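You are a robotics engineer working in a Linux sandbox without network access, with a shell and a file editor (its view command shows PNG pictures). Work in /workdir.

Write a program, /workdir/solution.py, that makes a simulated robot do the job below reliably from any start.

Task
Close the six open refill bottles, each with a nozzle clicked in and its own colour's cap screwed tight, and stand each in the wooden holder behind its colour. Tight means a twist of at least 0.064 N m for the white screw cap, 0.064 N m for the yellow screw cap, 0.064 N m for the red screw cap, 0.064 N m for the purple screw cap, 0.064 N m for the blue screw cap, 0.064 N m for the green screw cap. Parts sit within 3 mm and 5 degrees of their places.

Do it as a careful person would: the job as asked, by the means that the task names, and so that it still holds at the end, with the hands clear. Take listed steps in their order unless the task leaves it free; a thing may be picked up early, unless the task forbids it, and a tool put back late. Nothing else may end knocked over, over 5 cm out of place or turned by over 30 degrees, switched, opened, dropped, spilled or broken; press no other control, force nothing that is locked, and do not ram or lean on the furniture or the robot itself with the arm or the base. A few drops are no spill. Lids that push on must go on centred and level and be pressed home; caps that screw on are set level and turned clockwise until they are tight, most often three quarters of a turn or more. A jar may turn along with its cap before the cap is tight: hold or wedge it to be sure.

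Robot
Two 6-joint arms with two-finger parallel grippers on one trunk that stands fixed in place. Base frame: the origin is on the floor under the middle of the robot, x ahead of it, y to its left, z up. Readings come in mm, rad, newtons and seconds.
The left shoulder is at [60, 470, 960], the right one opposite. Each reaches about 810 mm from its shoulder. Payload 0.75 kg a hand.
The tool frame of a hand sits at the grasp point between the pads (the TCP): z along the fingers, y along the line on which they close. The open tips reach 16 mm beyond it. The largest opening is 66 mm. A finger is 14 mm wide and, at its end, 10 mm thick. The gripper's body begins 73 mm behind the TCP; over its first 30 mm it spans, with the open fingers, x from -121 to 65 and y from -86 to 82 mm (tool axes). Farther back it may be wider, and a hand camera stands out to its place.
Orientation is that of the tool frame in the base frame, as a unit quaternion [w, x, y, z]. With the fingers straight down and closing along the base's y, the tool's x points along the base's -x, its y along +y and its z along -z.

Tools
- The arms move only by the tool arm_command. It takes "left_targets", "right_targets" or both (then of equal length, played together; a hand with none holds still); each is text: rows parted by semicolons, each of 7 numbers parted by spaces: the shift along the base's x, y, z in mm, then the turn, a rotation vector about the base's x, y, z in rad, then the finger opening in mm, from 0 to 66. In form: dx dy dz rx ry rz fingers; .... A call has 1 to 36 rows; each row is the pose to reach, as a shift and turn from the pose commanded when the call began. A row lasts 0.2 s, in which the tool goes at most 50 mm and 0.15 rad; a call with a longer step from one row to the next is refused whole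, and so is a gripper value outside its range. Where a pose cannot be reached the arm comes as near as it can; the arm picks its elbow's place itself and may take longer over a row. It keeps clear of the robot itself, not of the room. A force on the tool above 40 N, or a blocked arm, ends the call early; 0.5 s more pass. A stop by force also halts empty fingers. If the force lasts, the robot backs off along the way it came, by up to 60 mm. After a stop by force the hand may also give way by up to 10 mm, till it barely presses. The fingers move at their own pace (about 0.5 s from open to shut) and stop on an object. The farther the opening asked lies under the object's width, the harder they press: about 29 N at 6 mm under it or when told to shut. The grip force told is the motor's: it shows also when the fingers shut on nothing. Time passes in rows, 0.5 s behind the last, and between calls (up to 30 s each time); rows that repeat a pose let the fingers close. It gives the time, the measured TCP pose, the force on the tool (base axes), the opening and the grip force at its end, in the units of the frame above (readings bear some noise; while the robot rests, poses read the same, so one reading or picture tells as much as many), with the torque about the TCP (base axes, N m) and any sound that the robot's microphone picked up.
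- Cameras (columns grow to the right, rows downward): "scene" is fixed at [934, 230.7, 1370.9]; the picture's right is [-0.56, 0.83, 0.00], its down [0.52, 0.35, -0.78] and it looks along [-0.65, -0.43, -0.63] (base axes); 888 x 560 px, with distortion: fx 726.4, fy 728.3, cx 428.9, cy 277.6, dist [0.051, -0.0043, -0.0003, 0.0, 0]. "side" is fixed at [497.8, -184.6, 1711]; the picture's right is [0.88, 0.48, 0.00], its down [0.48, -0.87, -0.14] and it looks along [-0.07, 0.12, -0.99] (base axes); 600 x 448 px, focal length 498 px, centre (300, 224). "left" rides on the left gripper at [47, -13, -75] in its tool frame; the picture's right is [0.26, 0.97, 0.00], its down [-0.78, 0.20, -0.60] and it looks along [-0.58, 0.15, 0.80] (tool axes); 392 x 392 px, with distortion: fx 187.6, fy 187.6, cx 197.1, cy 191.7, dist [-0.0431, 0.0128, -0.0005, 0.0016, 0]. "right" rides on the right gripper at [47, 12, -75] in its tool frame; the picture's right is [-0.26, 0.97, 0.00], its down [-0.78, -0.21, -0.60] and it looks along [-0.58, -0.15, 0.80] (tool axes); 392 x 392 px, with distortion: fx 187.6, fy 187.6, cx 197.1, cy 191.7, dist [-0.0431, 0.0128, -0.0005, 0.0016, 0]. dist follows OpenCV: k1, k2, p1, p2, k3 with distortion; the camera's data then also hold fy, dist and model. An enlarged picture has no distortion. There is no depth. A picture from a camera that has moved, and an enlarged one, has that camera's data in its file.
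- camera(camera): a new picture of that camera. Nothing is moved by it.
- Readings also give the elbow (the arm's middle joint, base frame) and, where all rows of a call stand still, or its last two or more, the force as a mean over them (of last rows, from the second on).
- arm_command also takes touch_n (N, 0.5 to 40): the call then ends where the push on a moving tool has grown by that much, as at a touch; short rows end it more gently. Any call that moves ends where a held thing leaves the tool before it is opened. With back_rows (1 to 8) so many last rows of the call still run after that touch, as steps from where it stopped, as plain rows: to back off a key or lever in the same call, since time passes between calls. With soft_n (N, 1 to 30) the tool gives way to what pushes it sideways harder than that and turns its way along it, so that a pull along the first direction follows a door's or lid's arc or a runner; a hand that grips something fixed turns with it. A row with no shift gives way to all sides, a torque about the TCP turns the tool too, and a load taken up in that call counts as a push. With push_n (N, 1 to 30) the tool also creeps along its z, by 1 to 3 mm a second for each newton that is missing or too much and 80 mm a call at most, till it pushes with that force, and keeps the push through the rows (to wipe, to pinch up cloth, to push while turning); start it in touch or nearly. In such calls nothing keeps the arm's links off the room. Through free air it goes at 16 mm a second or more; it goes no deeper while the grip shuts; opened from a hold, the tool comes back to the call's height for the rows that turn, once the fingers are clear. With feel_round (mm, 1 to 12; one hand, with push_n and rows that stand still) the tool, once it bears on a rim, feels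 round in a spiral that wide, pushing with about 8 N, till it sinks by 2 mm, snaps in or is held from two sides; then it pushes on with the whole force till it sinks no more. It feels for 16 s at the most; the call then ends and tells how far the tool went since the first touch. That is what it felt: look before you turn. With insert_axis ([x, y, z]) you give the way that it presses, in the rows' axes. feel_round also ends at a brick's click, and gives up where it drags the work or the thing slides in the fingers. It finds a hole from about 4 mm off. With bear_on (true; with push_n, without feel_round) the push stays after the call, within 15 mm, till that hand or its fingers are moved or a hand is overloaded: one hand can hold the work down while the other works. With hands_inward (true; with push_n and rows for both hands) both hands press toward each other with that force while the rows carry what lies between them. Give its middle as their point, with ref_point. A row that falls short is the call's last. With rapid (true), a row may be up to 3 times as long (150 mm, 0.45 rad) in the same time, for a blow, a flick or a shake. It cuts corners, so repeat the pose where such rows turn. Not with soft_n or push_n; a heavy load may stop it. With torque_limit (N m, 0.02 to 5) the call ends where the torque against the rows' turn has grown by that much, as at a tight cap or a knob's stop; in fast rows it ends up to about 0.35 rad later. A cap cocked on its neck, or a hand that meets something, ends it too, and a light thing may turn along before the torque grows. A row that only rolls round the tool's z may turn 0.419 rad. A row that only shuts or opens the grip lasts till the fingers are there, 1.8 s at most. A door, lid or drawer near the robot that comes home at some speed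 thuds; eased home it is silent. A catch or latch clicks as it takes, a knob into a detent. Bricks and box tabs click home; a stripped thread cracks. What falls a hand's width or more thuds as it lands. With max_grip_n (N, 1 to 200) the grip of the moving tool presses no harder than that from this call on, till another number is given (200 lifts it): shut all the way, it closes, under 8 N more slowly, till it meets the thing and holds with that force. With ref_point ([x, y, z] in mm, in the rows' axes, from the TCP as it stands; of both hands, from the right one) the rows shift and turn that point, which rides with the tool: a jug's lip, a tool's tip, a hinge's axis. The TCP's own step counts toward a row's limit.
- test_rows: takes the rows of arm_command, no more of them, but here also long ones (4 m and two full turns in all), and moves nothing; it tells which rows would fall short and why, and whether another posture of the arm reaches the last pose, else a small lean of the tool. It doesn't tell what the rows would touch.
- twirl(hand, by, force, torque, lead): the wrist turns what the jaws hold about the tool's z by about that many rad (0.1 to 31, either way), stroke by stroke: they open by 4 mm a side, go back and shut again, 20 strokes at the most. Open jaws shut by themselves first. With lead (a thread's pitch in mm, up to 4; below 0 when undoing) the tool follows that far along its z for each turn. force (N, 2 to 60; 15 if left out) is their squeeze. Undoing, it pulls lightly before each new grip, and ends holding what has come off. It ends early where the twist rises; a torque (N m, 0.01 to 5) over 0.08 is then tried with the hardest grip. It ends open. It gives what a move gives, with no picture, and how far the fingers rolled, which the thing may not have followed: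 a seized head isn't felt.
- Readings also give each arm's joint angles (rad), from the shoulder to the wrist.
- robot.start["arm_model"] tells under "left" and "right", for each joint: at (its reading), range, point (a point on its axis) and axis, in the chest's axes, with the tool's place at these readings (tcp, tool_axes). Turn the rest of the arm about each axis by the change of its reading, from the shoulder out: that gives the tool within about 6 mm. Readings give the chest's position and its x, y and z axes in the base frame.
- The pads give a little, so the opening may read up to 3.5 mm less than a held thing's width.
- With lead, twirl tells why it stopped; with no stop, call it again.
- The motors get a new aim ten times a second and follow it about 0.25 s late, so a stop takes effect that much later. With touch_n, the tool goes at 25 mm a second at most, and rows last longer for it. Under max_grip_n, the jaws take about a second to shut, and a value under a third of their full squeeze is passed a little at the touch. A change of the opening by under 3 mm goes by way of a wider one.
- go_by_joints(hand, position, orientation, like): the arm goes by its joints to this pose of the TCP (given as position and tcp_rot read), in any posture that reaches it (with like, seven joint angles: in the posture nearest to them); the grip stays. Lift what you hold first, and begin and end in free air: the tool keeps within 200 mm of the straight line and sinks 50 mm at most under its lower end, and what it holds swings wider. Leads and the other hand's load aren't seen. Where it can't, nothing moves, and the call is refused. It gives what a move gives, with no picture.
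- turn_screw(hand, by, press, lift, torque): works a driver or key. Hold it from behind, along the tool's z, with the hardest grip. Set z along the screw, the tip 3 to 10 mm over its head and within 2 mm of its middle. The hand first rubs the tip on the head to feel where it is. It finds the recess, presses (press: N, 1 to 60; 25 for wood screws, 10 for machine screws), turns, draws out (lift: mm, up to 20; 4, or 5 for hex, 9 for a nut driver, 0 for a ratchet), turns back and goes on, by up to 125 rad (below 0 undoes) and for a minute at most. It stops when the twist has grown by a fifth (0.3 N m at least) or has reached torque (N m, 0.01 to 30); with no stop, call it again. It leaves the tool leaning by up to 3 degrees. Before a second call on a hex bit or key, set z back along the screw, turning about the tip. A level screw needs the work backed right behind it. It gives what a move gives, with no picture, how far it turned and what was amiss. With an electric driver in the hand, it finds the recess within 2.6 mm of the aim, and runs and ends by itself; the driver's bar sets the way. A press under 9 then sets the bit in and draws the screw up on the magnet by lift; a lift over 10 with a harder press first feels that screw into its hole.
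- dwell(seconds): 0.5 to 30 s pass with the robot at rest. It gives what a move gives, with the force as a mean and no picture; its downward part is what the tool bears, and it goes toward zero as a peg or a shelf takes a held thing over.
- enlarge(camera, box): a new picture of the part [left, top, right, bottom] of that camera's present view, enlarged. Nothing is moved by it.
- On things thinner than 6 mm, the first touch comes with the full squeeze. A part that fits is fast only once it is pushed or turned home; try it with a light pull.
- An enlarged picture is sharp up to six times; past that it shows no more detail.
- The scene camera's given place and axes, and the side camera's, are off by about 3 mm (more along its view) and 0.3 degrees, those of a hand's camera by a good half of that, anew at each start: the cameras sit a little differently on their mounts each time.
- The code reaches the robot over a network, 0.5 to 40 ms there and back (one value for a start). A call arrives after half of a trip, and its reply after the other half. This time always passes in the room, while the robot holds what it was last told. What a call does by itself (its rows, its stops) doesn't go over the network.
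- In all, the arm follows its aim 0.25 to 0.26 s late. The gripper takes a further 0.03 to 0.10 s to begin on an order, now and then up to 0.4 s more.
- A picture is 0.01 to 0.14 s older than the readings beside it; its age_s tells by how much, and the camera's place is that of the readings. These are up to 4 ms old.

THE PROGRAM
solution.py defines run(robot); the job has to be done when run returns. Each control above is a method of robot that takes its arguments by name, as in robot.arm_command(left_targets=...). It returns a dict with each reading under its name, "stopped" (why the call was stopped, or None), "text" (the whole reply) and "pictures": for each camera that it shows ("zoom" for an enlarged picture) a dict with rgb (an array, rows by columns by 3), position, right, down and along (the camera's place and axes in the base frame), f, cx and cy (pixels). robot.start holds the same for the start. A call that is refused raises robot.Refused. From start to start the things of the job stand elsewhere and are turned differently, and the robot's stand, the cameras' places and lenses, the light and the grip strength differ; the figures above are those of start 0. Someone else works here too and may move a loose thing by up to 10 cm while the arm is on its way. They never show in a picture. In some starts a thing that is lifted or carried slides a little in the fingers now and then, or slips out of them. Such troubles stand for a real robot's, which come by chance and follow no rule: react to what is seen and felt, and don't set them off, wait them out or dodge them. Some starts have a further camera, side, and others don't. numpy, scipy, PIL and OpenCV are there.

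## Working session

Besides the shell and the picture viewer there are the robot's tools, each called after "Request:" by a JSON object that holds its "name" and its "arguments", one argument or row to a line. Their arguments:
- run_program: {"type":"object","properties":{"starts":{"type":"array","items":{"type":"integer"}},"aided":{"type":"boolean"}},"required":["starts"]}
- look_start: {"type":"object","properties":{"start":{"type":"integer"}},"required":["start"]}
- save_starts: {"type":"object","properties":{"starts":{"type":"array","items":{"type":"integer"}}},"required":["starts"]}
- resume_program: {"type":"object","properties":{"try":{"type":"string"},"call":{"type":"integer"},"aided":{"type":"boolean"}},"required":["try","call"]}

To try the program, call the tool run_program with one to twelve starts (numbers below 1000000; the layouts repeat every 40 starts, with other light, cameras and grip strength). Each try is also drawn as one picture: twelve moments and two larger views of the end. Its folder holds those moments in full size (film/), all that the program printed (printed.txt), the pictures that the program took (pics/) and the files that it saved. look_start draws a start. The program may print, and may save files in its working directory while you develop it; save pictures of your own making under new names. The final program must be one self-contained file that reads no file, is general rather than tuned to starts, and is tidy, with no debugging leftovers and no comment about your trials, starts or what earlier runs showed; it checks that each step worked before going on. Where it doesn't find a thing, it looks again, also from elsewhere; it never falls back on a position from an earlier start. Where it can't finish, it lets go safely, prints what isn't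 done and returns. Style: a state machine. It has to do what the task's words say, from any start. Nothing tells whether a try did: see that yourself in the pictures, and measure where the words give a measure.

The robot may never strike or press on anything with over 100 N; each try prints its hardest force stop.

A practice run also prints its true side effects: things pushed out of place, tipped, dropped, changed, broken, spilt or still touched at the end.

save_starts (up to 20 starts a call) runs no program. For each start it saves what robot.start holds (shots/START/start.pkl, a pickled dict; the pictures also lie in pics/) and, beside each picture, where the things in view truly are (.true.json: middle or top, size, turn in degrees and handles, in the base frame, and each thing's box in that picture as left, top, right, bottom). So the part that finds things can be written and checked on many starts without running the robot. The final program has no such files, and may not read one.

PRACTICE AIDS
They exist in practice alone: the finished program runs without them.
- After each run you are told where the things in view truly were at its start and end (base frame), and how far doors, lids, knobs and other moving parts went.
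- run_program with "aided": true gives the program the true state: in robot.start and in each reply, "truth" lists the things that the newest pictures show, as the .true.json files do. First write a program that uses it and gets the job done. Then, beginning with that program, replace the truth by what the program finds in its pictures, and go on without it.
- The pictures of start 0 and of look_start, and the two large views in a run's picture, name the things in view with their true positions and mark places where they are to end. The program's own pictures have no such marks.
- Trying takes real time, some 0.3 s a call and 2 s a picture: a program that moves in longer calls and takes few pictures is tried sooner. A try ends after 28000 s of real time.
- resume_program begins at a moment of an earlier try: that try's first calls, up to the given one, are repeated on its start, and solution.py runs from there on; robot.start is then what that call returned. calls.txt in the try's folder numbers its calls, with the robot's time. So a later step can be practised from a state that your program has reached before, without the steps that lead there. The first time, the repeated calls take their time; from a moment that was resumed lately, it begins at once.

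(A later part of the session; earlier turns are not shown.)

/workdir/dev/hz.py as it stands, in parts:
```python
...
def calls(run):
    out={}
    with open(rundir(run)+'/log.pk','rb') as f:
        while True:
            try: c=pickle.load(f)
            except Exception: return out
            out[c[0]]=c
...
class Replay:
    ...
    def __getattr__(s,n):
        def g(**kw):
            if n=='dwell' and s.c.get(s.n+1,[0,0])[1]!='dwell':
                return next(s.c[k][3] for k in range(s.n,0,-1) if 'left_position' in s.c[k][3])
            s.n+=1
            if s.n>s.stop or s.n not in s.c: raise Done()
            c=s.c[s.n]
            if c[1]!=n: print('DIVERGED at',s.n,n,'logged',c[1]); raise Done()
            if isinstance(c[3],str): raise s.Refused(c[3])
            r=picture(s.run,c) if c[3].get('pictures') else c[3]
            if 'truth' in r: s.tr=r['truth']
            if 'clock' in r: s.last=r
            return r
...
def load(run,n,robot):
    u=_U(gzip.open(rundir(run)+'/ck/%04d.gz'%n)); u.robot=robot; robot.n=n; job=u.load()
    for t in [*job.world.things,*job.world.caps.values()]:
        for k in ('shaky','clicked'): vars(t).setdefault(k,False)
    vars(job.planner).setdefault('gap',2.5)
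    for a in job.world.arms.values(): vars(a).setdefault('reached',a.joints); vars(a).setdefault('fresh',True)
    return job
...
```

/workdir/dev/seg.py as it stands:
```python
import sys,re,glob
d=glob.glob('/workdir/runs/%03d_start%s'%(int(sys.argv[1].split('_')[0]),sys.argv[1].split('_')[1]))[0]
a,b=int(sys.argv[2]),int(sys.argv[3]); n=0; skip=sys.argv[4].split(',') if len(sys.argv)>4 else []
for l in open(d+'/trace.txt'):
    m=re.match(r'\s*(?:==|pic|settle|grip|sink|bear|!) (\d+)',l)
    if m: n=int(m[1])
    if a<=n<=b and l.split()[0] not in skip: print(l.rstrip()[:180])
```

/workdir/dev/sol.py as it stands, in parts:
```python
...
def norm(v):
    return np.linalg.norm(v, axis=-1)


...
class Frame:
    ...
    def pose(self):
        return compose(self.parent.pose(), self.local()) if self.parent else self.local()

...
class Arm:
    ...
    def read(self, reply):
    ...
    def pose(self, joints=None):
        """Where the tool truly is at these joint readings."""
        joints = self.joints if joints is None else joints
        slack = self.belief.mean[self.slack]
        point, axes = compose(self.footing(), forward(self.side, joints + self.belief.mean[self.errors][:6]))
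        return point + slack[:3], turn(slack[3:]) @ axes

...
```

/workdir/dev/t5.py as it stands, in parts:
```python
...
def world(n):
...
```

View /workdir/view/a.jpg

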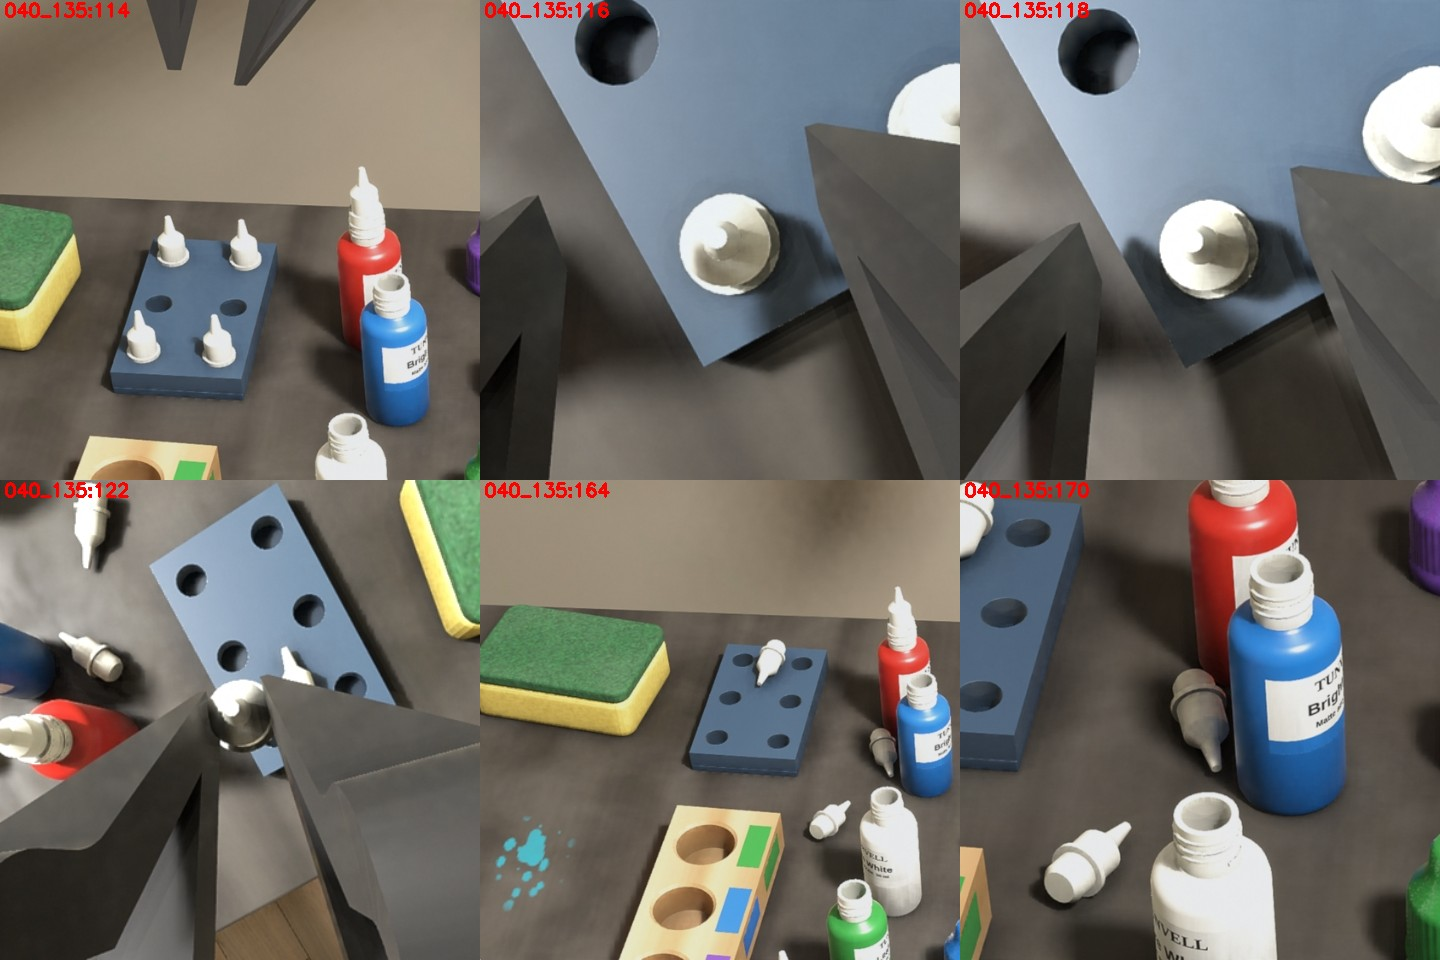

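```bash
cd /workdir/dev && cat > tray.py <<'E'
from hz import *
import re
rows=[]
for d in sorted(sum((glob.glob('/workdir/runs/%03d_start*'%int(a)) for a in sys.argv[1:]),[])):
    run=os.path.basename(d).replace('start',''); c=calls(run); tr=open(d+'/trace.txt').read()
    for m in re.finditer(r'take nozzle (\w+) at \[(.*?)\] tilt (\d+).*?grip (\d+) 0 w ([\d.]+)',tr,re.S):
        side,at,tilt,n,w=m.groups(); n=int(n); at=np.array(at.split(),float)
        def noz(rng):
            for k in rng:
                if k in c and 'truth' in c[k][3]: return [x for x in c[k][3]['truth'] if 'nozzle' in x['name'] and 765<x['centre'][2]<775]
            return []
        a,b=noz(range(n,0,-1)),noz(range(n+1,n+9))
        a=[x for x in a if norm(np.array(x['centre'][:2])-at[:2])>15]
        mv=max([min([norm(np.array(x['centre'])-y['centre']) for y in b] or [99]) for x in a] or [-1])
        arm=[k for k in range(n-6,n+2) if side+'_position' in c[k][3]]
        p=[np.array(c[k][3][side+'_position']) for k in arm[-3:]]; f=[np.array(c[k][3][side+'_force']) for k in arm[-3:]]
        rows.append((mv,run,n,int(tilt),p[1]-p[0],f[0],f[1],w))
print(len(rows),collections.Counter(round(r[0]) for r in rows))
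for r in sorted(rows,key=lambda r:-r[0])[:22]: print('%.1f'%r[0],*r[1:])
print('shift at grip',np.percentile([norm(r[4]) for r in rows],[50,75,90,97]))
for r in sorted(rows,key=lambda r:-norm(r[4]))[:8]: print('%.1f'%r[0],*r[1:])
E
python3 tray.py 36 40; cd ..; python3 dev/seg.py 040_146 95 232 sink,settle,bear | cut -c1-200 | grep -v "^  arm" | sed -n '1,200p' | awk 'NR<45 || NR>85' | head -90
```

```text
147 Counter({-1: 38, 1: 36, 2: 24, 0: 23, 3: 16, 4: 8, 35: 1, 99: 1})
99.0 040_135 120 32 [ 1.6 -1.   1.6] [-2.3  0.   2.7] [-3.4 -0.4  5.9] 10.4
35.2 036_57 270 43 [ 0.6 -0.4  0.1] [-3.4 -1.6  1.9] [-0.7  0.5  1.8] 13.2
4.2 040_142 85 0 [-0.1 -0.4 -1.3] [0.5 0.5 1.6] [-1.1  0.5  1.4] 10.4
4.1 036_50 167 0 [ 0.7 -0.8 -0.5] [-0.1 -1.   0.2] [-1.4 -1.1  3.6] 10.8
4.1 036_56 90 24 [ 0.2  0.  -0.9] [0.  0.7 1.1] [ 0.2 -0.9  3.2] 10.4
4.1 040_142 119 0 [ 0.4  0.  -0.9] [ 0.7 -0.2  0.4] [1.6 0.  1.1] 10.5
4.1 040_146 119 8 [-0.1 -0.3 -1.1] [-0.2  0.2  1.4] [1.3 0.4 4.3] 10.3
4.0 040_133 164 24 [ 0.   0.3 -0.8] [0.7 0.  0.6] [-3.5 -0.2  2.9] 10.5
3.6 036_45 165 0 [-0.7 -0.1 -2.2] [-0.6  0.   1.2] [-3.9 -2.2  1.9] 13.0
3.6 040_146 81 8 [ 0.5 -1.  -0.8] [1.5 0.4 0.2] [-0.7  0.9  1.5] 10.3
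3.2 036_49 43 0 [-0.2 -0.6 -1.3] [0.2 0.6 1.3] [0.9 0.7 1.9] 10.4
3.2 036_50 130 16 [ 0.   0.  -0.7] [0.2 0.8 1.2] [0.3 0.3 2.3] 10.2
3.2 036_51 233 8 [ 0.   0.  -0.6] [1.6 0.7 1. ] [1.1 0.6 3.5] 10.1
3.2 036_61 90 40 [ 0.  -0.5 -0.5] [-6.1 -1.1  1.1] [-5.5 -0.6  0.7] 10.6
3.2 036_72 54 0 [ 0.1 -0.4 -0.5] [ 0.1 -0.5  1.2] [0.5 0.3 4. ] 9.9
3.2 040_139 155 0 [-0.5 -0.1 -1.6] [0.1 0.2 0.5] [-2.2 -2.1  1.9] 10.6
3.2 040_144 43 0 [ 0.2 -0.3 -1.1] [0.9 0.8 1. ] [-0.6 -0.2  6.7] 10.5
3.2 040_147 55 0 [-0.7 -0.5 -0.9] [-0.2  0.   0.4] [-0.5  0.8  0.7] 12.8
3.0 036_45 49 0 [ 0.9  0.1 -1.1] [ 1.  -0.3  0.9] [0.3 0.  8. ] 10.3
3.0 040_137 170 8 [-1.  -0.5 -1.5] [0.1 0.  1.7] [ 0.9 -0.1  4.8] 10.8
3.0 040_140 117 8 [ 0.1 -0.3 -0.8] [0.5 0.1 0.6] [ 0.9 -0.7  3. ] 10.4
3.0 040_140 150 0 [-0.3  0.5 -0.7] [ 0.9 -0.4  0.5] [-1.1  0.3  1.8] 10.3
shift at grip [1.06 1.45 1.88 2.67]
0.0 040_144 81 16 [1.9 1.2 2.9] [-0.1  0.  -1.3] [0.5 0.3 0.1] 10.2
2.0 036_48 89 8 [1.  0.  3.2] [ 4.   2.2 -0.7] [ 2.8  1.1 -0.9] 10.3
2.8 036_50 49 0 [-1.9 -0.5 -2.6] [0.7 0.1 0.8] [-2.  -1.6  0.8] 10.8
0.0 036_61 51 0 [1.7 0.4 2.6] [ 2.3  0.9 -1. ] [4.1 1.6 0.1] 10.2
-1.0 036_49 273 16 [0.6 0.8 2.6] [ 0.3  1.3 -1.5] [-0.5 -0.8  0.5] 10.1
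99.0 040_135 120 32 [ 1.6 -1.   1.6] [-2.3  0.   2.7] [-3.4 -0.4  5.9] 10.4
0.0 040_139 222 8 [-0.4  0.3 -2.3] [ 0.1 -0.9  1.5] [-3.2  5.9  2.4] 13.4
3.6 036_45 165 0 [-0.7 -0.1 -2.2] [-0.6  0.   1.2] [-3.9 -2.2  1.9] 13.0
    pic 95 right f403 H59~ gB100~ bB66~ wB83 N87~
    pic 95 scene f3452 H94~ rB84~ bB85 wB77 yC88~ N31~
   peer N:[5.4 -0.1 -0.3]t1/0 wB:[4.9 -0.1 0.0]t0/0 local [ 1.03 -0.14 25.18] [8.81 0.12]
   ! 100 None ['heard: snap']
   grip 104 30.0 w 29.7 0.2
    pic 107 right f422 H66~ gB58~ bB71 wB75
    pic 107 scene f3452 H94~ rB82~ bB81 wB73 yC88~
   peer wB:[5.4 0.1 0.0]t0/0
== 107 plan_nozzle ('red', 'nozzle') t=153 real=442 cpu=64
== 107 take ('red', 'nozzle') t=153 real=448 cpu=66
  take nozzle right at [ 496. -303.  755.] tilt 8 q [ 0.44  0.7   1.47 -0.18  1.04 -0.97] cost 3.7
    pic 110 right f188 H62 rB93 wB100~ yC95 pC78 N82 N69 N63 N64
    pic 112 scene f2018 H89~ rB74~ pC66 N72 N84~ N91~
    pic 114 right f692 N0~ N0
    pic 116 right f465 rB98~ N89~ N73 N95 N0~
   peer N:[4.7 0.0 -0.4]t0/0
    pic 118 right f562 N0~ N85
   peer N:[4.7 -0.0 -0.4]t0/0
   grip 119 0 w 10.3 28.0
== 119 deliver ('red', 'nozzle') t=167 real=471 cpu=69
  put nozzle to red bottle [ 440. -300.  812.]
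    pic 121 right f402 H84~ rB77 bB66~ N76 N84~ N77
    pic 123 right f188 H68~ rB79 bB95~ wB81~ yC94~ gC70~ pC71 N78 N77 N0~ N70
    pic 123 right f188 H68~ rB77 bB95~ wB81~ yC94~ gC70~ pC71 N78 N77 N13~ N70
    pic 125 scene f1959 H94~ rB87 gB83 bB77 wB74 pC73 N74 N80 N0~ N81
    pic 128 right f412 rB72 bB47~ yC80~ pC66 N0~
    pic 128 right f412 rB72 bB47~ yC85~ pC66 N29~
    pic 128 scene f3460 rB88 bB79 wB80~ pC63 N77 N0~
    pic 128 scene f3460 rB95 bB85 wB79~ pC60 N77 N64~
   peer N:[2.9 2.2 2.7]t0/0 rB:[5.2 0.0 0.0]t0/0 local [ 1.08 -0.   27.06] [8.24 0.03]
    pic 131 right f410 rB64 bB21~ yC80~ pC63 N11~
    pic 131 right f410 rB67 bB52~ yC73~ pC69 N5~
    pic 131 scene f3460 rB86 bB80 wB83~ pC70 N81 N24~
    pic 131 scene f3460 rB92 bB84~ wB83~ pC70 N81 N42~
    pic 134 right f318 rB63 bB68~ wB78~ yC86~ pC62 N85~ N83 N15~ N63
    pic 134 right f318 rB68 bB74~ wB78~ yC86~ pC58 N85~ N82 N15 N64
    pic 134 scene f3107 rB87 bB81 wB65 pC65 N85 N49~ N13~
    pic 134 scene f3107 rB88 bB82 wB65 pC64 N85 N49~ N19~
PRINT Trouble: the nozzle does not show where it should be.
== 134 recover ('red', 'nozzle') t=186 real=538 cpu=83
== 135 deliver ('red', 'nozzle') t=191 real=544 cpu=84
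  put nozzle to red bottle [ 440. -300.  812.]
    pic 136 right f416 rB59 bB79~ wB86~ yC89~ gC79~ pC75 N100~ N54~
    pic 136 right f416 rB59 bB79~ wB86~ yC89~ gC79~ pC75 N100~ N30~
    pic 189 right f393 pB71 wC75 N64~
    pic 189 scene f3452 gB86 pB54 bC67 wC9~ N71~
   peer N:[5.6 0.4 1.1]t1/0 pB:[5.9 -0.7 3.0]t0/0 local [ 6.12  0.16 28.72] [-8.69 -0.3 ]
   ! 198 None ['heard: snap']
   grip 202 30.0 w 29.6 0.0
    pic 205 right f394 yB90~ pB74 rC87 bC57~ wC76
    pic 205 scene f3450 H89~ gB88 pB76 bC67 wC39
   peer pB:[4.9 0.8 0.0]t0/0
== 205 plan_nozzle ('blue', 'nozzle') t=263 real=731 cpu=110
== 205 take ('blue', 'nozzle') t=263 real=737 cpu=111
  take nozzle right at [ 527. -306.  755.] tilt 8 q [ 0.41  0.78  1.31 -0.17  1.12 -1.01] cost 3.7
    pic 208 right f188 H59 rB89 yC85~ pC64 N76 N55
    pic 210 right f697 N0 N0
    pic 212 right f468 N0 N0
PRINT Trouble: the nozzle does not show where it should be.
== 212 recover ('blue', 'nozzle') t=272 real=752 cpu=113
== 213 search ('blue', 'nozzle') t=274 real=754 cpu=113
    pic 215 scene f1702 H81~ rB80 bB79 wB74 yC87 pC74 N79 N78
  world H:[5.2 0.1 0.1]t0/0w7 rB:[4.7 0.9 0.1]t0/0w7 yB:[5.7 0.2 0.0]t0/0w5 gB:[5.5 0.2 0.1]t0/0w5 bB:[5.3 0.5 0.0]t0/0w7 pB:[4.9 0.8 0.0]t0/0w6 wB:[5.4 0.2 0.0]t0/0w6 rC:[5.0 0.1 
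== 215 plan_nozzle ('blue', 'nozzle') t=279 real=763 cpu=114
== 215 take ('blue', 'nozzle') t=279 real=767 cpu=116
  take nozzle right at [ 527. -306.  755.] tilt 8 q [ 0.41  0.78  1.31 -0.17  1.12 -1.01] cost 3.7
    pic 217 right f188 H58 rB85 yC91 pC65 N69 N63
    pic 219 right f698 N0 N0
    pic 219 right f698 N0~ N0
    pic 221 right f468 N0 N0
PRINT Trouble: the nozzle does not show where it should be.
== 221 recover ('blue', 'nozzle') t=289 real=788 cpu=118
== 222 search ('blue', 'nozzle') t=291 real=789 cpu=118
    pic 224 scene f1702 H80~ rB80 bB80 wB75 yC87 pC73 N79 N78
  world H:[5.2 0.1 0.1]t0/0w7 rB:[4.7 0.9 0.1]t0/0w7 yB:[5.7 0.2 0.0]t0/0w5 gB:[5.5 0.2 0.1]t0/0w5 bB:[5.3 0.5 0.0]t0/0w7 pB:[4.9 0.8 0.0]t0/0w6 wB:[5.4 0.2 0.0]t0/0w6 rC:[5.0 0.1 
== 224 plan_nozzle ('blue', 'nozzle') t=295 real=799 cpu=119
== 224 take ('blue', 'nozzle') t=295 real=802 cpu=120
  take nozzle right at [ 527. -306.  755.] tilt 8 q [ 0.41  0.78  1.31 -0.17  1.12 -1.01] cost 3.7
    pic 226 right f188 H68 rB86 yC90 pC73 N75 N68
    pic 228 right f697 N0 N0
    pic 230 right f470 N0 N0
PRINT Trouble: the nozzle does not show where it should be.
== 230 recover ('blue', 'nozzle') t=306 real=819 cpu=122
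== 231 search ('blue', 'nozzle') t=307 real=821 cpu=122
```

```bash
cd /workdir/dev && python3 hz.py 040_146 114 118 208 210 212 215 2>&1 | tail -3; python3 - <<'E'
from hz import *
for n in (205,215):
    job=load('040_146',n,Replay('040_146'))
    for t in job.world.things:
        if t.kind=='nozzle': print(t.pose()[0], np.sqrt(np.diag(job.world.belief.cov)[t.part][:3]))
E
```

```text
[ 529.69 -272.83  755.07] [1.37 1.37 0.19]
[ 527.44 -306.3   755.05] [1.39 1.35 0.22]
[ 529.68 -272.82  755.09] [1.3  1.3  0.18]
[ 527.28 -306.22  755.05] [1.33 1.3  0.22]
```

View /workdir/view/a.jpg

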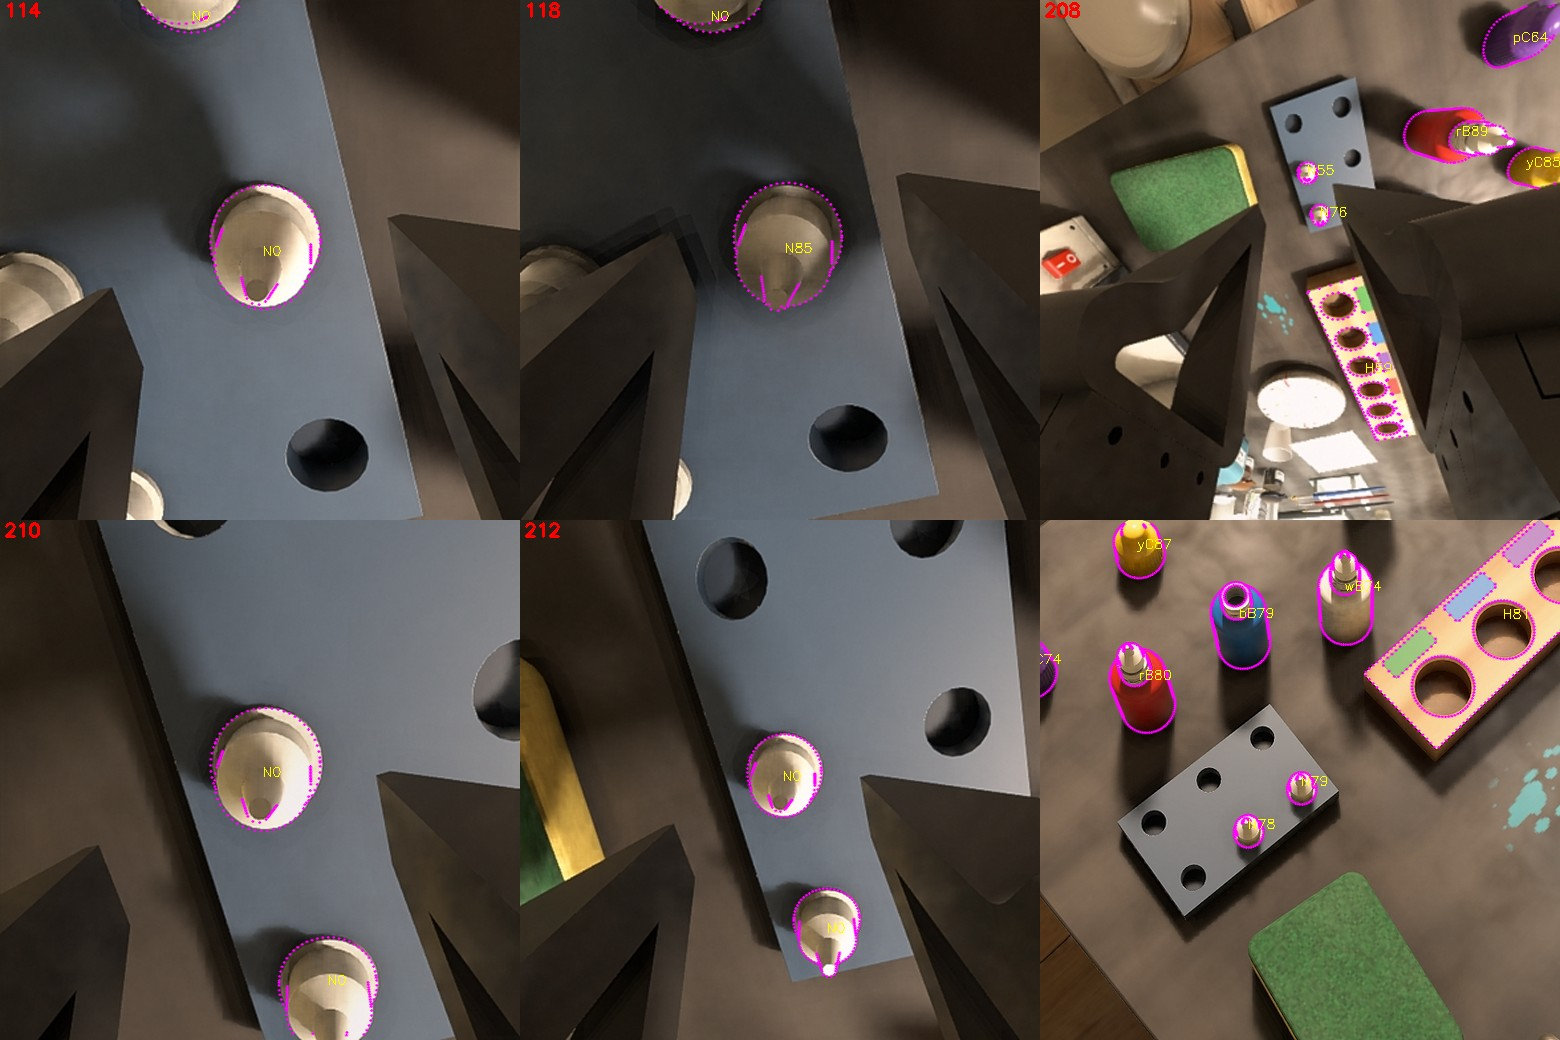

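```bash
cd /workdir && python3 dev/seg.py 040_147 180 203 sink,settle,bear | cut -c1-150 | grep -v "^  arm\|world" | head -30;  python3 dev/seg.py 040_134 606 617 sink,settle,bear | cut -c1-150;  python3 dev/seg.py 040_140 1088 1100 sink,settle,bear | cut -c1-150
```

```text
   grip 181 0 w 10.6 28.1
== 181 deliver ('yellow', 'nozzle') t=238 real=587 cpu=81
  put nozzle to yellow bottle [360. 155. 812.]
    pic 183 right f426 rB76~ bB61~ N64 N72
    pic 186 right f188 H60~ rC88 bC96~ wC90 N61
    pic 189 right f446 H89~ rC75~ N77
    pic 191 right f352 H88~ yB18~ rC89 wC70~ N78
PRINT Trouble: the yellow bottle does not show where it should be.
== 191 recover ('yellow', 'nozzle') t=257 real=625 cpu=84
== 192 deliver ('yellow', 'nozzle') t=259 real=628 cpu=84
  put nozzle to yellow bottle [360. 155. 812.]
    pic 193 right f426 H94~ rC88 wC78~ N86
    pic 195 right f188 H63~ rC79 bC95~ wC88 N73
    pic 197 right f185 H59~ rC84 bC95~ wC88 N77
    pic 200 right f446 H89~ rC60~ N88~
    pic 202 right f352 H87~ rC88 wC69~ N74~
PRINT Trouble: the yellow bottle does not show where it should be.
== 202 recover ('yellow', 'nozzle') t=266 real=650 cpu=86
== 203 search ('yellow', 'nozzle') t=267 real=652 cpu=86
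    pic 606 right f324 yB70~ wB75
    pic 606 scene f3923 H83~ yB85 wB67~
   peer wB:[-1.9 -3.2 -0.8]t0/0 local [  6.7  112.69   6.79] [-0.15  0.09]
== 606 plan_cap ('red', 'cap') t=725 real=1798 cpu=197
== 606 take ('red', 'cap') t=725 real=1812 cpu=205
  take red cap right at [344.  22. 750.] tilt 0 q [ 1.04  1.    0.91  0.01  1.23 -0.43] cost 0.0
    pic 609 right f188 H85~ yB66~ pB73 wB73 rC73
    pic 611 scene f2469 H81~ yB78 gB74 pB56 wB59~ rC82 gC53 bC81
    pic 613 right f478 rC0
    pic 616 right f347 rC0
    pic 616 scene f3894 gB0~ pB80 rC0 gC52
PRINT Trouble: the red cap does not show where it should be.
== 616 recover ('red', 'cap') t=742 real=1837 cpu=208
== 617 search ('red', 'cap') t=744 real=1839 cpu=208
    pic 1089 right f405 H83~ bB79 pB75
   peer bB:[-1.1 -7.0 -0.6]t0/0 local [  6.87 -66.64   6.63] [-0.21 -0.31]
== 1089 plan_cap ('green', 'cap') t=1348 real=2775 cpu=299
== 1089 take ('green', 'cap') t=1348 real=2785 cpu=309
  take green cap right at [ 369. -195.  750.] tilt 8 q [ 0.78  0.55  1.83 -0.16  0.81 -1.09] cost 0.1
    pic 1092 right f188 H76~ rB73~ bB83~ pB74~ gC63
    pic 1094 scene f2308 H100~ gB69 bB90~ gC69
    pic 1096 right f484 gC0
    pic 1099 right f352 gC0
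    pic 1099 scene f3505 gB74~ gC0
PRINT Trouble: the green cap does not show where it should be.
== 1099 recover ('green', 'cap') t=1371 real=2808 cpu=311
== 1100 search ('green', 'cap') t=1373 real=2810 cpu=312
```

```bash
cd /workdir/dev && python3 hz.py 040_147 186 189 191 2>&1 | tail -3; cp ../view/a.jpg /tmp/a1.jpg; python3 hz.py 040_134 611 613 616 | tail -3;  python3 - <<'E'
import cv2,numpy as np
a,b=cv2.imread('/tmp/a1.jpg'),cv2.imread('/workdir/view/a.jpg'); cv2.imwrite('/workdir/view/a.jpg',np.vstack([a,b]))
E
cd ..; python3 dev/seg.py 040_147 202 250 sink,settle,bear,pic | cut -c1-150 | grep -v "^  arm\|world" | head -30; python3 dev/seg.py 040_147 905 990 sink,settle,bear | cut -c1-150 | grep -v "^  arm\|world" | head -60
```

```text
PRINT Trouble: the yellow bottle does not show where it should be.
== 202 recover ('yellow', 'nozzle') t=266 real=650 cpu=86
== 203 search ('yellow', 'nozzle') t=267 real=652 cpu=86
== 206 deliver ('yellow', 'nozzle') t=275 real=673 cpu=91
  put nozzle to yellow bottle [360. 155. 812.]
   peer N:[-1.4 1.7 -1.1]t0/0 yB:[-1.0 1.5 -0.0]t0/0 local [-5.99  0.03 27.16] [29.95  0.07]
   peer N:[-0.5 1.1 0.6]t1/0 yB:[-0.9 1.5 -0.0]t0/0 local [-6.03  0.04 27.2 ] [29.98  0.08]
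   ! 221 None ['heard: snap']
   grip 224 30.0 w 29.9 0.0
   peer yB:[-0.9 1.6 -0.0]t0/0
== 226 plan_nozzle ('white', 'nozzle') t=298 real=726 cpu=94
== 226 take ('white', 'nozzle') t=298 real=730 cpu=95
  take nozzle right at [ 439. -153.  755.] tilt 0 q [ 0.73  0.72  1.44 -0.07  0.97  2.18] cost 3.6
   peer N:[-0.4 1.9 -0.3]t0/0
   peer N:[-0.4 1.9 -0.3]t0/0
   grip 237 0 w 10.4 28.1
== 237 deliver ('white', 'nozzle') t=316 real=752 cpu=97
  put nozzle to white bottle [352. -42. 812.]
   peer N:[-1.0 1.9 0.4]t0/0 wB:[-0.6 1.4 0.0]t0/0 local [ 2.32  0.1  28.16] [-0.54 -0.04]
   peer N:[-0.8 1.7 1.4]t1/0 wB:[-0.7 2.0 0.0]t0/0 local [ 2.38  0.11 28.04] [-0.55 -0.04]
    pic 907 right f188 H95~ wB77 yC97
    pic 909 right f522 yC66
   peer yC:[-0.8 1.0 -0.2]t0/0
    pic 911 right f396 yC85
   peer yC:[-0.8 1.0 -0.2]t0/0
   grip 913 0 w 24.0 27.4
== 913 deliver ('yellow', 'cap') t=1169 real=2394 cpu=292
  put yellow cap to yellow bottle [360. 155. 812.]
    pic 915 right f373 wB88~ yC80
    pic 917 right f188 H66~ wB75 yC77
    pic 920 right f374 H93~ yC81
    pic 922 right f304 H81~ yC77
PRINT Trouble: the yellow bottle does not show where it should be.
== 922 recover ('yellow', 'cap') t=1177 real=2407 cpu=293
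== 923 deliver ('yellow', 'cap') t=1178 real=2409 cpu=293
  put yellow cap to yellow bottle [360. 155. 812.]
    pic 925 right f373 H75~ yC77
    pic 927 right f188 wB79 yC67
    pic 929 right f185 wB72 yC67
    pic 933 right f381 yC65
    pic 935 right f308 H79~ yC65
PRINT Trouble: the yellow bottle does not show where it should be.
== 935 recover ('yellow', 'cap') t=1187 real=2427 cpu=296
== 936 search ('yellow', 'cap') t=1188 real=2428 cpu=296
    pic 937 scene f1843 wC61
    pic 939 right f545 H70~ rB82~ yB84 yC79
== 939 deliver ('yellow', 'cap') t=1196 real=2444 cpu=300
  put yellow cap to yellow bottle [359. 154. 812.]
    pic 941 right f374 H72~ rB56~ yB82 gB68~ bB67~ wB73 yC67
    pic 943 right f188 H62~ wB79 yC76
    pic 946 right f381 H93~ yC63
    pic 948 right f305 H81~ yC67
PRINT Trouble: the yellow bottle does not show where it should be.
== 948 recover ('yellow', 'cap') t=1208 real=2463 cpu=302
== 949 put_aside ('yellow', 'cap') t=1210 real=2465 cpu=302
   grip 961 44.0 w 43.8 0.1
== 962 search ('yellow', 'cap') t=1224 real=2483 cpu=303
    pic 965 scene f1919 wC59
    pic 967 left f462 H88 rB69 yB82 gB79~ bB66~ pB72 yC96
== 967 plan_cap ('yellow', 'cap') t=1233 real=2501 cpu=306
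== 967 take ('yellow', 'cap') t=1233 real=2504 cpu=307
  take yellow cap left at [342. 108. 750.] tilt 8 q [-0.99  0.65  1.64  0.22  0.83 -1.76] cost 0.6
    pic 969 left f188 H78~ rB71~ yB91 bB71~ pB64 yC83 wC70
    pic 971 scene f2270 H95 rB59 yB86 bB67~ pB60~ yC82 wC81
    pic 973 left f494 yB85~ yC76
   peer yC:[-0.6 1.8 -0.1]t0/0
    pic 975 left f405 yB77~ yC74
   peer yC:[-0.6 1.8 -0.1]t0/0
   grip 978 0 w 24.0 28.1
== 978 deliver ('yellow', 'cap') t=1247 real=2529 cpu=310
  put yellow cap to yellow bottle [359. 155. 812.]
    pic 980 left f379 H83~ rB79~ yB94~ yC66
    pic 982 left f188 H65~ rB82~ yB87 pB78~ wB66~ yC79 wC88
    pic 984 scene f2055 H90~ rB64 yB83 wB85~ yC74~ wC82
    pic 987 left f344 H87~ rB54~ yB88 pB57~ yC84 wC51~
    pic 987 scene f3639 H80~ rB27~ yB86 yC57~ wC67
   peer yC:[-0.7 0.6 -0.2]t1/0 yB:[-0.5 1.3 -0.0]t0/0 local [ 5.85 -0.01 20.04] [-6.96 -0.26]
```

View /workdir/view/a.jpg

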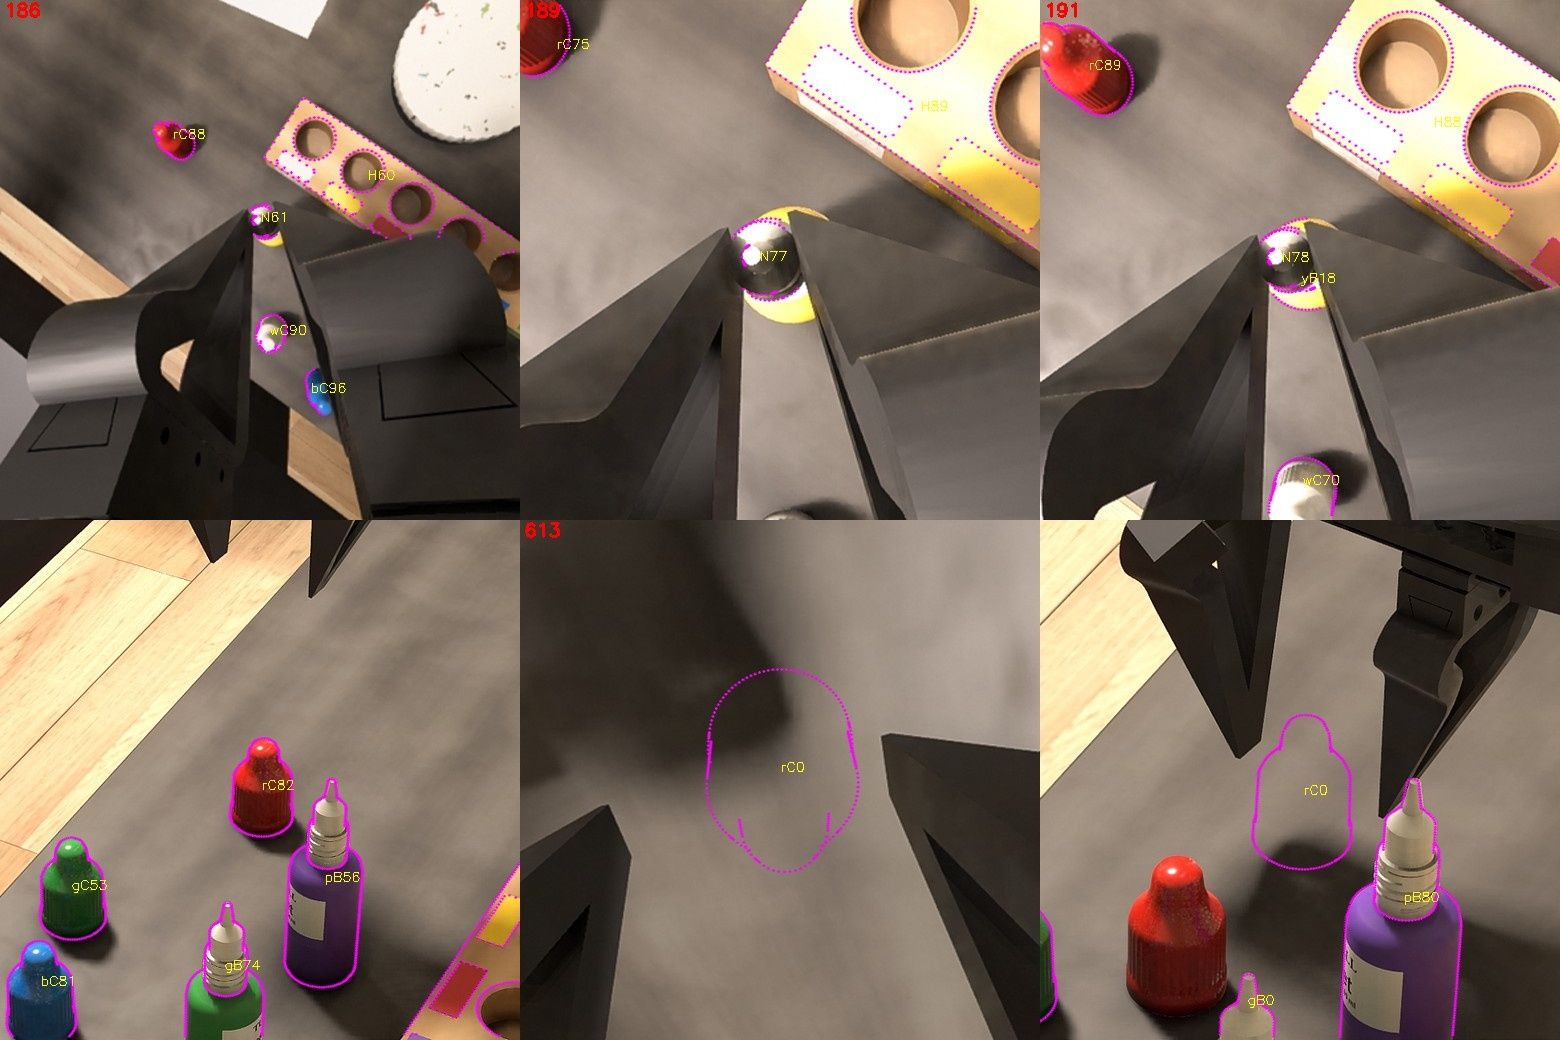

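```bash
cd /workdir && grep -n "^  world\|PRINT\|peer.*B" runs/040_start143/trace.txt | cut -c1-200 | sed -n '1,3p'; python3 dev/seg.py 040_143 1400 1525 sink,settle,bear | cut -c1-190 | grep -v "^  arm" | head -90
```

```text
28:  world H:[-0.8 45.8 0.0]t0/0w5 rB:[-0.3 1.6 0.0]t0/0w5 yB:[-2.2 0.8 0.0]t0/0w3 gB:[-1.6 1.3 0.1]t0/0w3 bB:[-0.4 1.5 0.1]t0/0w5 pB:[-1.9 0.9 0.1]t0/0w3 wB:[-0.9 1.5 0.1]t0/0w4 rC:[-1.5 -0.0 -0.1]t0
54:   peer N:[-1.8 0.6 0.2]t0/0 yB:[-2.3 1.1 0.0]t0/0 local [12.28  0.07 27.93] [-30.45  -0.21]
58:   peer N:[-2.7 0.6 0.7]t0/0 yB:[-2.4 1.1 0.0]t0/0 local [12.36  0.07 27.86] [-30.41  -0.21]
   grip 1409 34.0 w 34.1 0.1
    pic 1412 right f404 wB92~ wC57
    pic 1412 scene f3734 H100~ bB68~ pB42~ wB93~ wC79~
   peer wC:[-0.8 1.5 -0.3]t0/0 wB:[-0.8 1.4 -0.0]t0/0 local [ 0.02 -0.06 57.13] [-0.22  0.  ]
  stroke False h 57.13 rel yaw 291.0 mz [-0.03 -0.02  0.01 -0.03  0.02  0.   -0.02 -0.01 -0.01  0.02]
== 1412 plan_screwing ('white', 'screw') t=1769 real=3485 cpu=490
== 1412 screw ('white', 'screw') t=1769 real=3485 cpu=490
  take white cap right at [ 390. -165.  807.] tilt 0 q [ 0.76  0.48  1.59 -0.04  1.09 -2.7 ] cost 0.2
    pic 1416 right f188 H53~ wB86~ wC70
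    pic 1418 scene f2122 H65~ rB77~ gB64 bB67 pB50~ wB84~ wC58
    pic 1420 right f564 wB92~ wC59
   peer wC:[-0.7 1.5 -0.4]t0/0 local [-0.   -0.04 57.33] [-0.27 -0.09]
    pic 1422 right f502 wB98~ wC85
   peer wC:[-0.8 1.5 -0.4]t0/0 local [-0.01 -0.02 57.32] [-0.2  -0.11]
   grip 1423 0 w 12.7 28.0
   grip 1438 34.0 w 33.7 0.0
    pic 1441 right f400 H79~ bB48~ wB100~ wC46
    pic 1441 scene f3734 H99~ bB67~ pB58~ wB93~ wC81
   peer wC:[-1.6 0.9 -0.5]t0/0 wB:[-1.6 0.8 -0.0]t0/0 local [-0.01 -0.09 56.41] [ 0.17 -0.12]
  stroke True h 56.41 rel yaw 173.0 mz [0.02 0.03 0.04 0.12 0.13 0.15 0.13]
== 1441 plan_shelving ('white', 'shelve') t=1804 real=3540 cpu=494
== 1441 take ('white', 'shelve') t=1804 real=3541 cpu=495
  take white bottle right at [ 391. -163.  750.] tilt 0 q [ 0.77  0.54  1.59 -0.04  1.03  0.03] cost 0.0
    pic 1444 right f188 H52 rB83 yB38 gB81~ pB74 wB71
    pic 1444 right f188 H52 rB81 yB65 gB81~ pB74 wB72
    pic 1446 scene f2171 H59~ rB78~ gB63 bB64 pB39~ wB64
    pic 1446 scene f2171 H59~ rB78~ gB63 bB64 pB48~ wB64
    pic 1448 right f392 H99~ wB58
   peer wB:[-1.6 0.7 -0.0]t0/0
    pic 1450 right f330 H84~ pB95~ wB69
   peer wB:[-1.6 0.7 -0.0]t0/0
   grip 1451 0 w 24.1 27.8
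== 1451 deliver ('white', 'shelve') t=1818 real=3560 cpu=499
  put white bottle to holder [ 493. -255.  756.]
    pic 1453 right f462 H81~ rB74~ yB76~ gB79~ wB77
    pic 1455 right f188 H38~ rB80~ yB83~ gB44~ pB44~ wB83
    pic 1457 scene f1821 H72~ rB61~ yB22~ gB61 bB65 pB58~ wB88
    pic 1457 scene f1821 H72~ rB61~ yB84~ gB61 bB65 pB58~ wB87
    pic 1461 right f329 gB73~ bB65~ wB77
    pic 1461 scene f3457 H52~ gB79~ bB63~ wB81
   peer wB:[-1.2 1.4 -0.7]t0/0 local [ 3.33  0.28 73.87] [-0.05 -0.21]
    pic 1466 right f327 gB64~ wB73
    pic 1466 scene f3473 H50~ gB79~ wB82
   peer wB:[-1.1 1.9 -0.2]t0/0 local [ 3.32  0.28 73.82] [-0.02 -0.19]
   grip 1470 44.0 w 44.1 0.0
    pic 1473 right f391 H42~ gB69 bB65~ wB76
    pic 1473 scene f3550 H51~ gB65~ wB71
   peer wB:[-0.2 1.6 -1.9]t0/0 local [   6.49 -112.86    2.08] [-0.05 -0.2 ]
== 1473 inspect ('white', 'shelve') t=1838 real=3600 cpu=505
    pic 1476 scene f2110
    pic 1478 scene f2374
    pic 1480 right f188 H66~ rB67~ gB66 bB72 pB85 wB68~
PRINT Trouble: the white bottle does not stand properly in the holder.
== 1480 recover ('white', 'shelve') t=1848 real=3613 cpu=507
== 1480 plan_shelving ('white', 'shelve') t=1848 real=3613 cpu=507
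== 1480 take ('white', 'shelve') t=1848 real=3614 cpu=507
  take white bottle right at [ 493. -255.  752.] tilt 8 q [ 0.45  0.57  1.55  0.06  0.93 -0.56] cost 0.1
    pic 1482 right f188 H43~ gB74~ wB83
    pic 1484 scene f2034 H65~ gB60~ bB77~ pB68~ wB62
    pic 1486 right f379 H28~ gB48~ wB69
   peer wB:[-0.3 1.4 -1.6]t0/0
    pic 1488 right f327 H16~ gB48~ wB67
   peer wB:[-0.3 1.4 -1.5]t0/0
   grip 1493 0 w 24.3 28.0
== 1493 deliver ('white', 'shelve') t=1860 real=3630 cpu=509
  put white bottle to holder [ 493. -255.  756.]
    pic 1495 right f461 H61~ gB56~ bB76~ wB80
    pic 1497 right f188 H59~ gB57~ bB69~ pB92~ wB79
    pic 1499 scene f1814 H74~ rB66~ yB59~ gB64 bB62 pB51~ wB87
    pic 1503 right f328 H34~ wB79
    pic 1503 scene f3455 H56~ gB74~ wB79
   peer wB:[-0.9 1.6 -0.4]t1/0 local [12.63  0.16 75.61] [-8.   -0.05]
    pic 1507 right f328 H30~ gB64~ wB81
    pic 1507 scene f3455 H54~ gB68~ wB81
   peer wB:[-1.0 2.0 -0.3]t0/0 local [12.61  0.15 75.63] [-8.   -0.04]
   grip 1512 44.0 w 44.5 0.1
    pic 1515 right f380 H27~ gB70~ wB42
    pic 1515 right f380 H31~ gB71~ wB42
    pic 1515 scene f3531 H49~ gB53~ wB72
   peer wB:[0.1 4.3 -3.5]t0/0 local [   6.12 -114.77    3.68] [0.12 0.21]
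== 1515 inspect ('white', 'shelve') t=1877 real=3669 cpu=516
    pic 1518 scene f2110
    pic 1520 scene f2374
    pic 1522 right f188 H69~ rB86~ gB71 bB72 pB79 wB58~
PRINT Trouble: the white bottle does not stand properly in the holder.
== 1522 recover ('white', 'shelve') t=1886 real=3681 cpu=517
== 1522 plan_shelving ('white', 'shelve') t=1886 real=3681 cpu=517
== 1522 take ('white', 'shelve') t=1886 real=3682 cpu=518
  take white bottle right at [ 494. -256.  751.] tilt 8 q [ 0.45  0.57  1.55  0.06  0.93 -0.56] cost 0.1
    pic 1524 right f188 H47~ gB66~ wB81
```

```bash
cd /workdir && head -28 runs/040_start143/trace.txt | cut -c1-170; cd dev;  python3 hz.py 040_143 3 1476 14 -b | tail -3
```

```text
CAMS ['scene', 'right', 'left']
== 0 find_holder None t=0 real=0 cpu=1
    pic 9 right f188 H63
== 9 survey None t=17 real=40 cpu=12
    pic 11 scene f1847 H0
    pic 11 scene f1847 H0 gB65 bB83 wB84 rC26~ yC55 gC85 N84 N89 N91
    pic 11 scene f1847 H0 gB65 bB83 wB84 rC27~ yC57 gC87 N84 N89 N90
    pic 13 scene f1566 H0 gB15~ bB86 wB81 rC18 yC60 gC84 N90 N87 N91
    pic 13 scene f1566 H0 gB15~ bB86 wB81 rC18 yC60 gC84 N90 N87 N91
    pic 13 scene f1566 H0 rB85 gB15~ bB87 wB81 yC60 gC84 pC76 N90 N87 N91 N88 N79 N88
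    pic 15 scene f2115 H0 gB65 wB86 gC87
    pic 15 scene f2115 H0 gB65 pB74 wB86 rC80 gC83 bC78 wC58
    pic 18 left f188 H10 rB76 gB71 bB73 pB74 wB75 rC87 yC87~ gC78 bC75 wC82 N100 N100 N100 N100 N88 N100
    pic 20 left f557 H0 gB88 bB69 pB70 wB72 yC50~ gC81 wC65 N95 N95 N95 N91 N95 N94
    pic 22 left f188 bB83~ pB80 wB96~ rC85 yC40~ bC90 wC87
    pic 24 left f468 H51~ pB86 bC88 wC92
    pic 24 left f468 H50~ yB87 pB88 bC90 wC94
    pic 26 left f188 H61~ rB89 yB83 gB95~ bB55 pB77 wB68 rC88 yC68 gC72 bC81 pC78 wC90 N100~
    pic 28 left f590 rB79 gB93~ bB78 wB63 yC80 gC81 pC78 wC72 N94~ N92~
    pic 31 right f188 H48 rB84 bB82 wB100~ yC87 pC81 N100 N100 N84 N86 N96 N95
    pic 33 right f467 H15 rB85 bB88 wB100~ yC72 N84 N87 N89 N91 N87 N85
    pic 33 right f467 H45 rB84 bB88 wB100~ yC72 N84 N89 N87 N91 N87 N85
    pic 35 right f188 H54~ rB84 bB92 wB75 yC88 gC85 pC87 N100 N94 N91 N100 N91 N100
    pic 37 right f464 rB75 bB79 yC46~ pC75 N87 N87 N83 N88 N84 N83
    pic 39 right f188 H44 rB93 yB76 gB74 bB77 pB83 wB62 rC80 yC62~ gC66 bC100 pC80 wC78 N72 N63 N68 N68 N73 N67
    pic 41 right f467 H18 gB76 bB87 pB69~ wB79 yC63~ gC67 bC77 wC74 N69 N62
    pic 41 right f467 H47 gB75 bB88 pB66~ wB79 yC64~ gC65 bC79 wC74 N67 N61
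  world H:[-0.8 45.8 0.0]t0/0w5 rB:[-0.3 1.6 0.0]t0/0w5 yB:[-2.2 0.8 0.0]t0/0w3 gB:[-1.6 1.3 0.1]t0/0w3 bB:[-0.4 1.5 0.1]t0/0w5 pB:[-1.9 0.9 0.1]t0/0w3 wB:[-0.9 1.5 0.1]t
```

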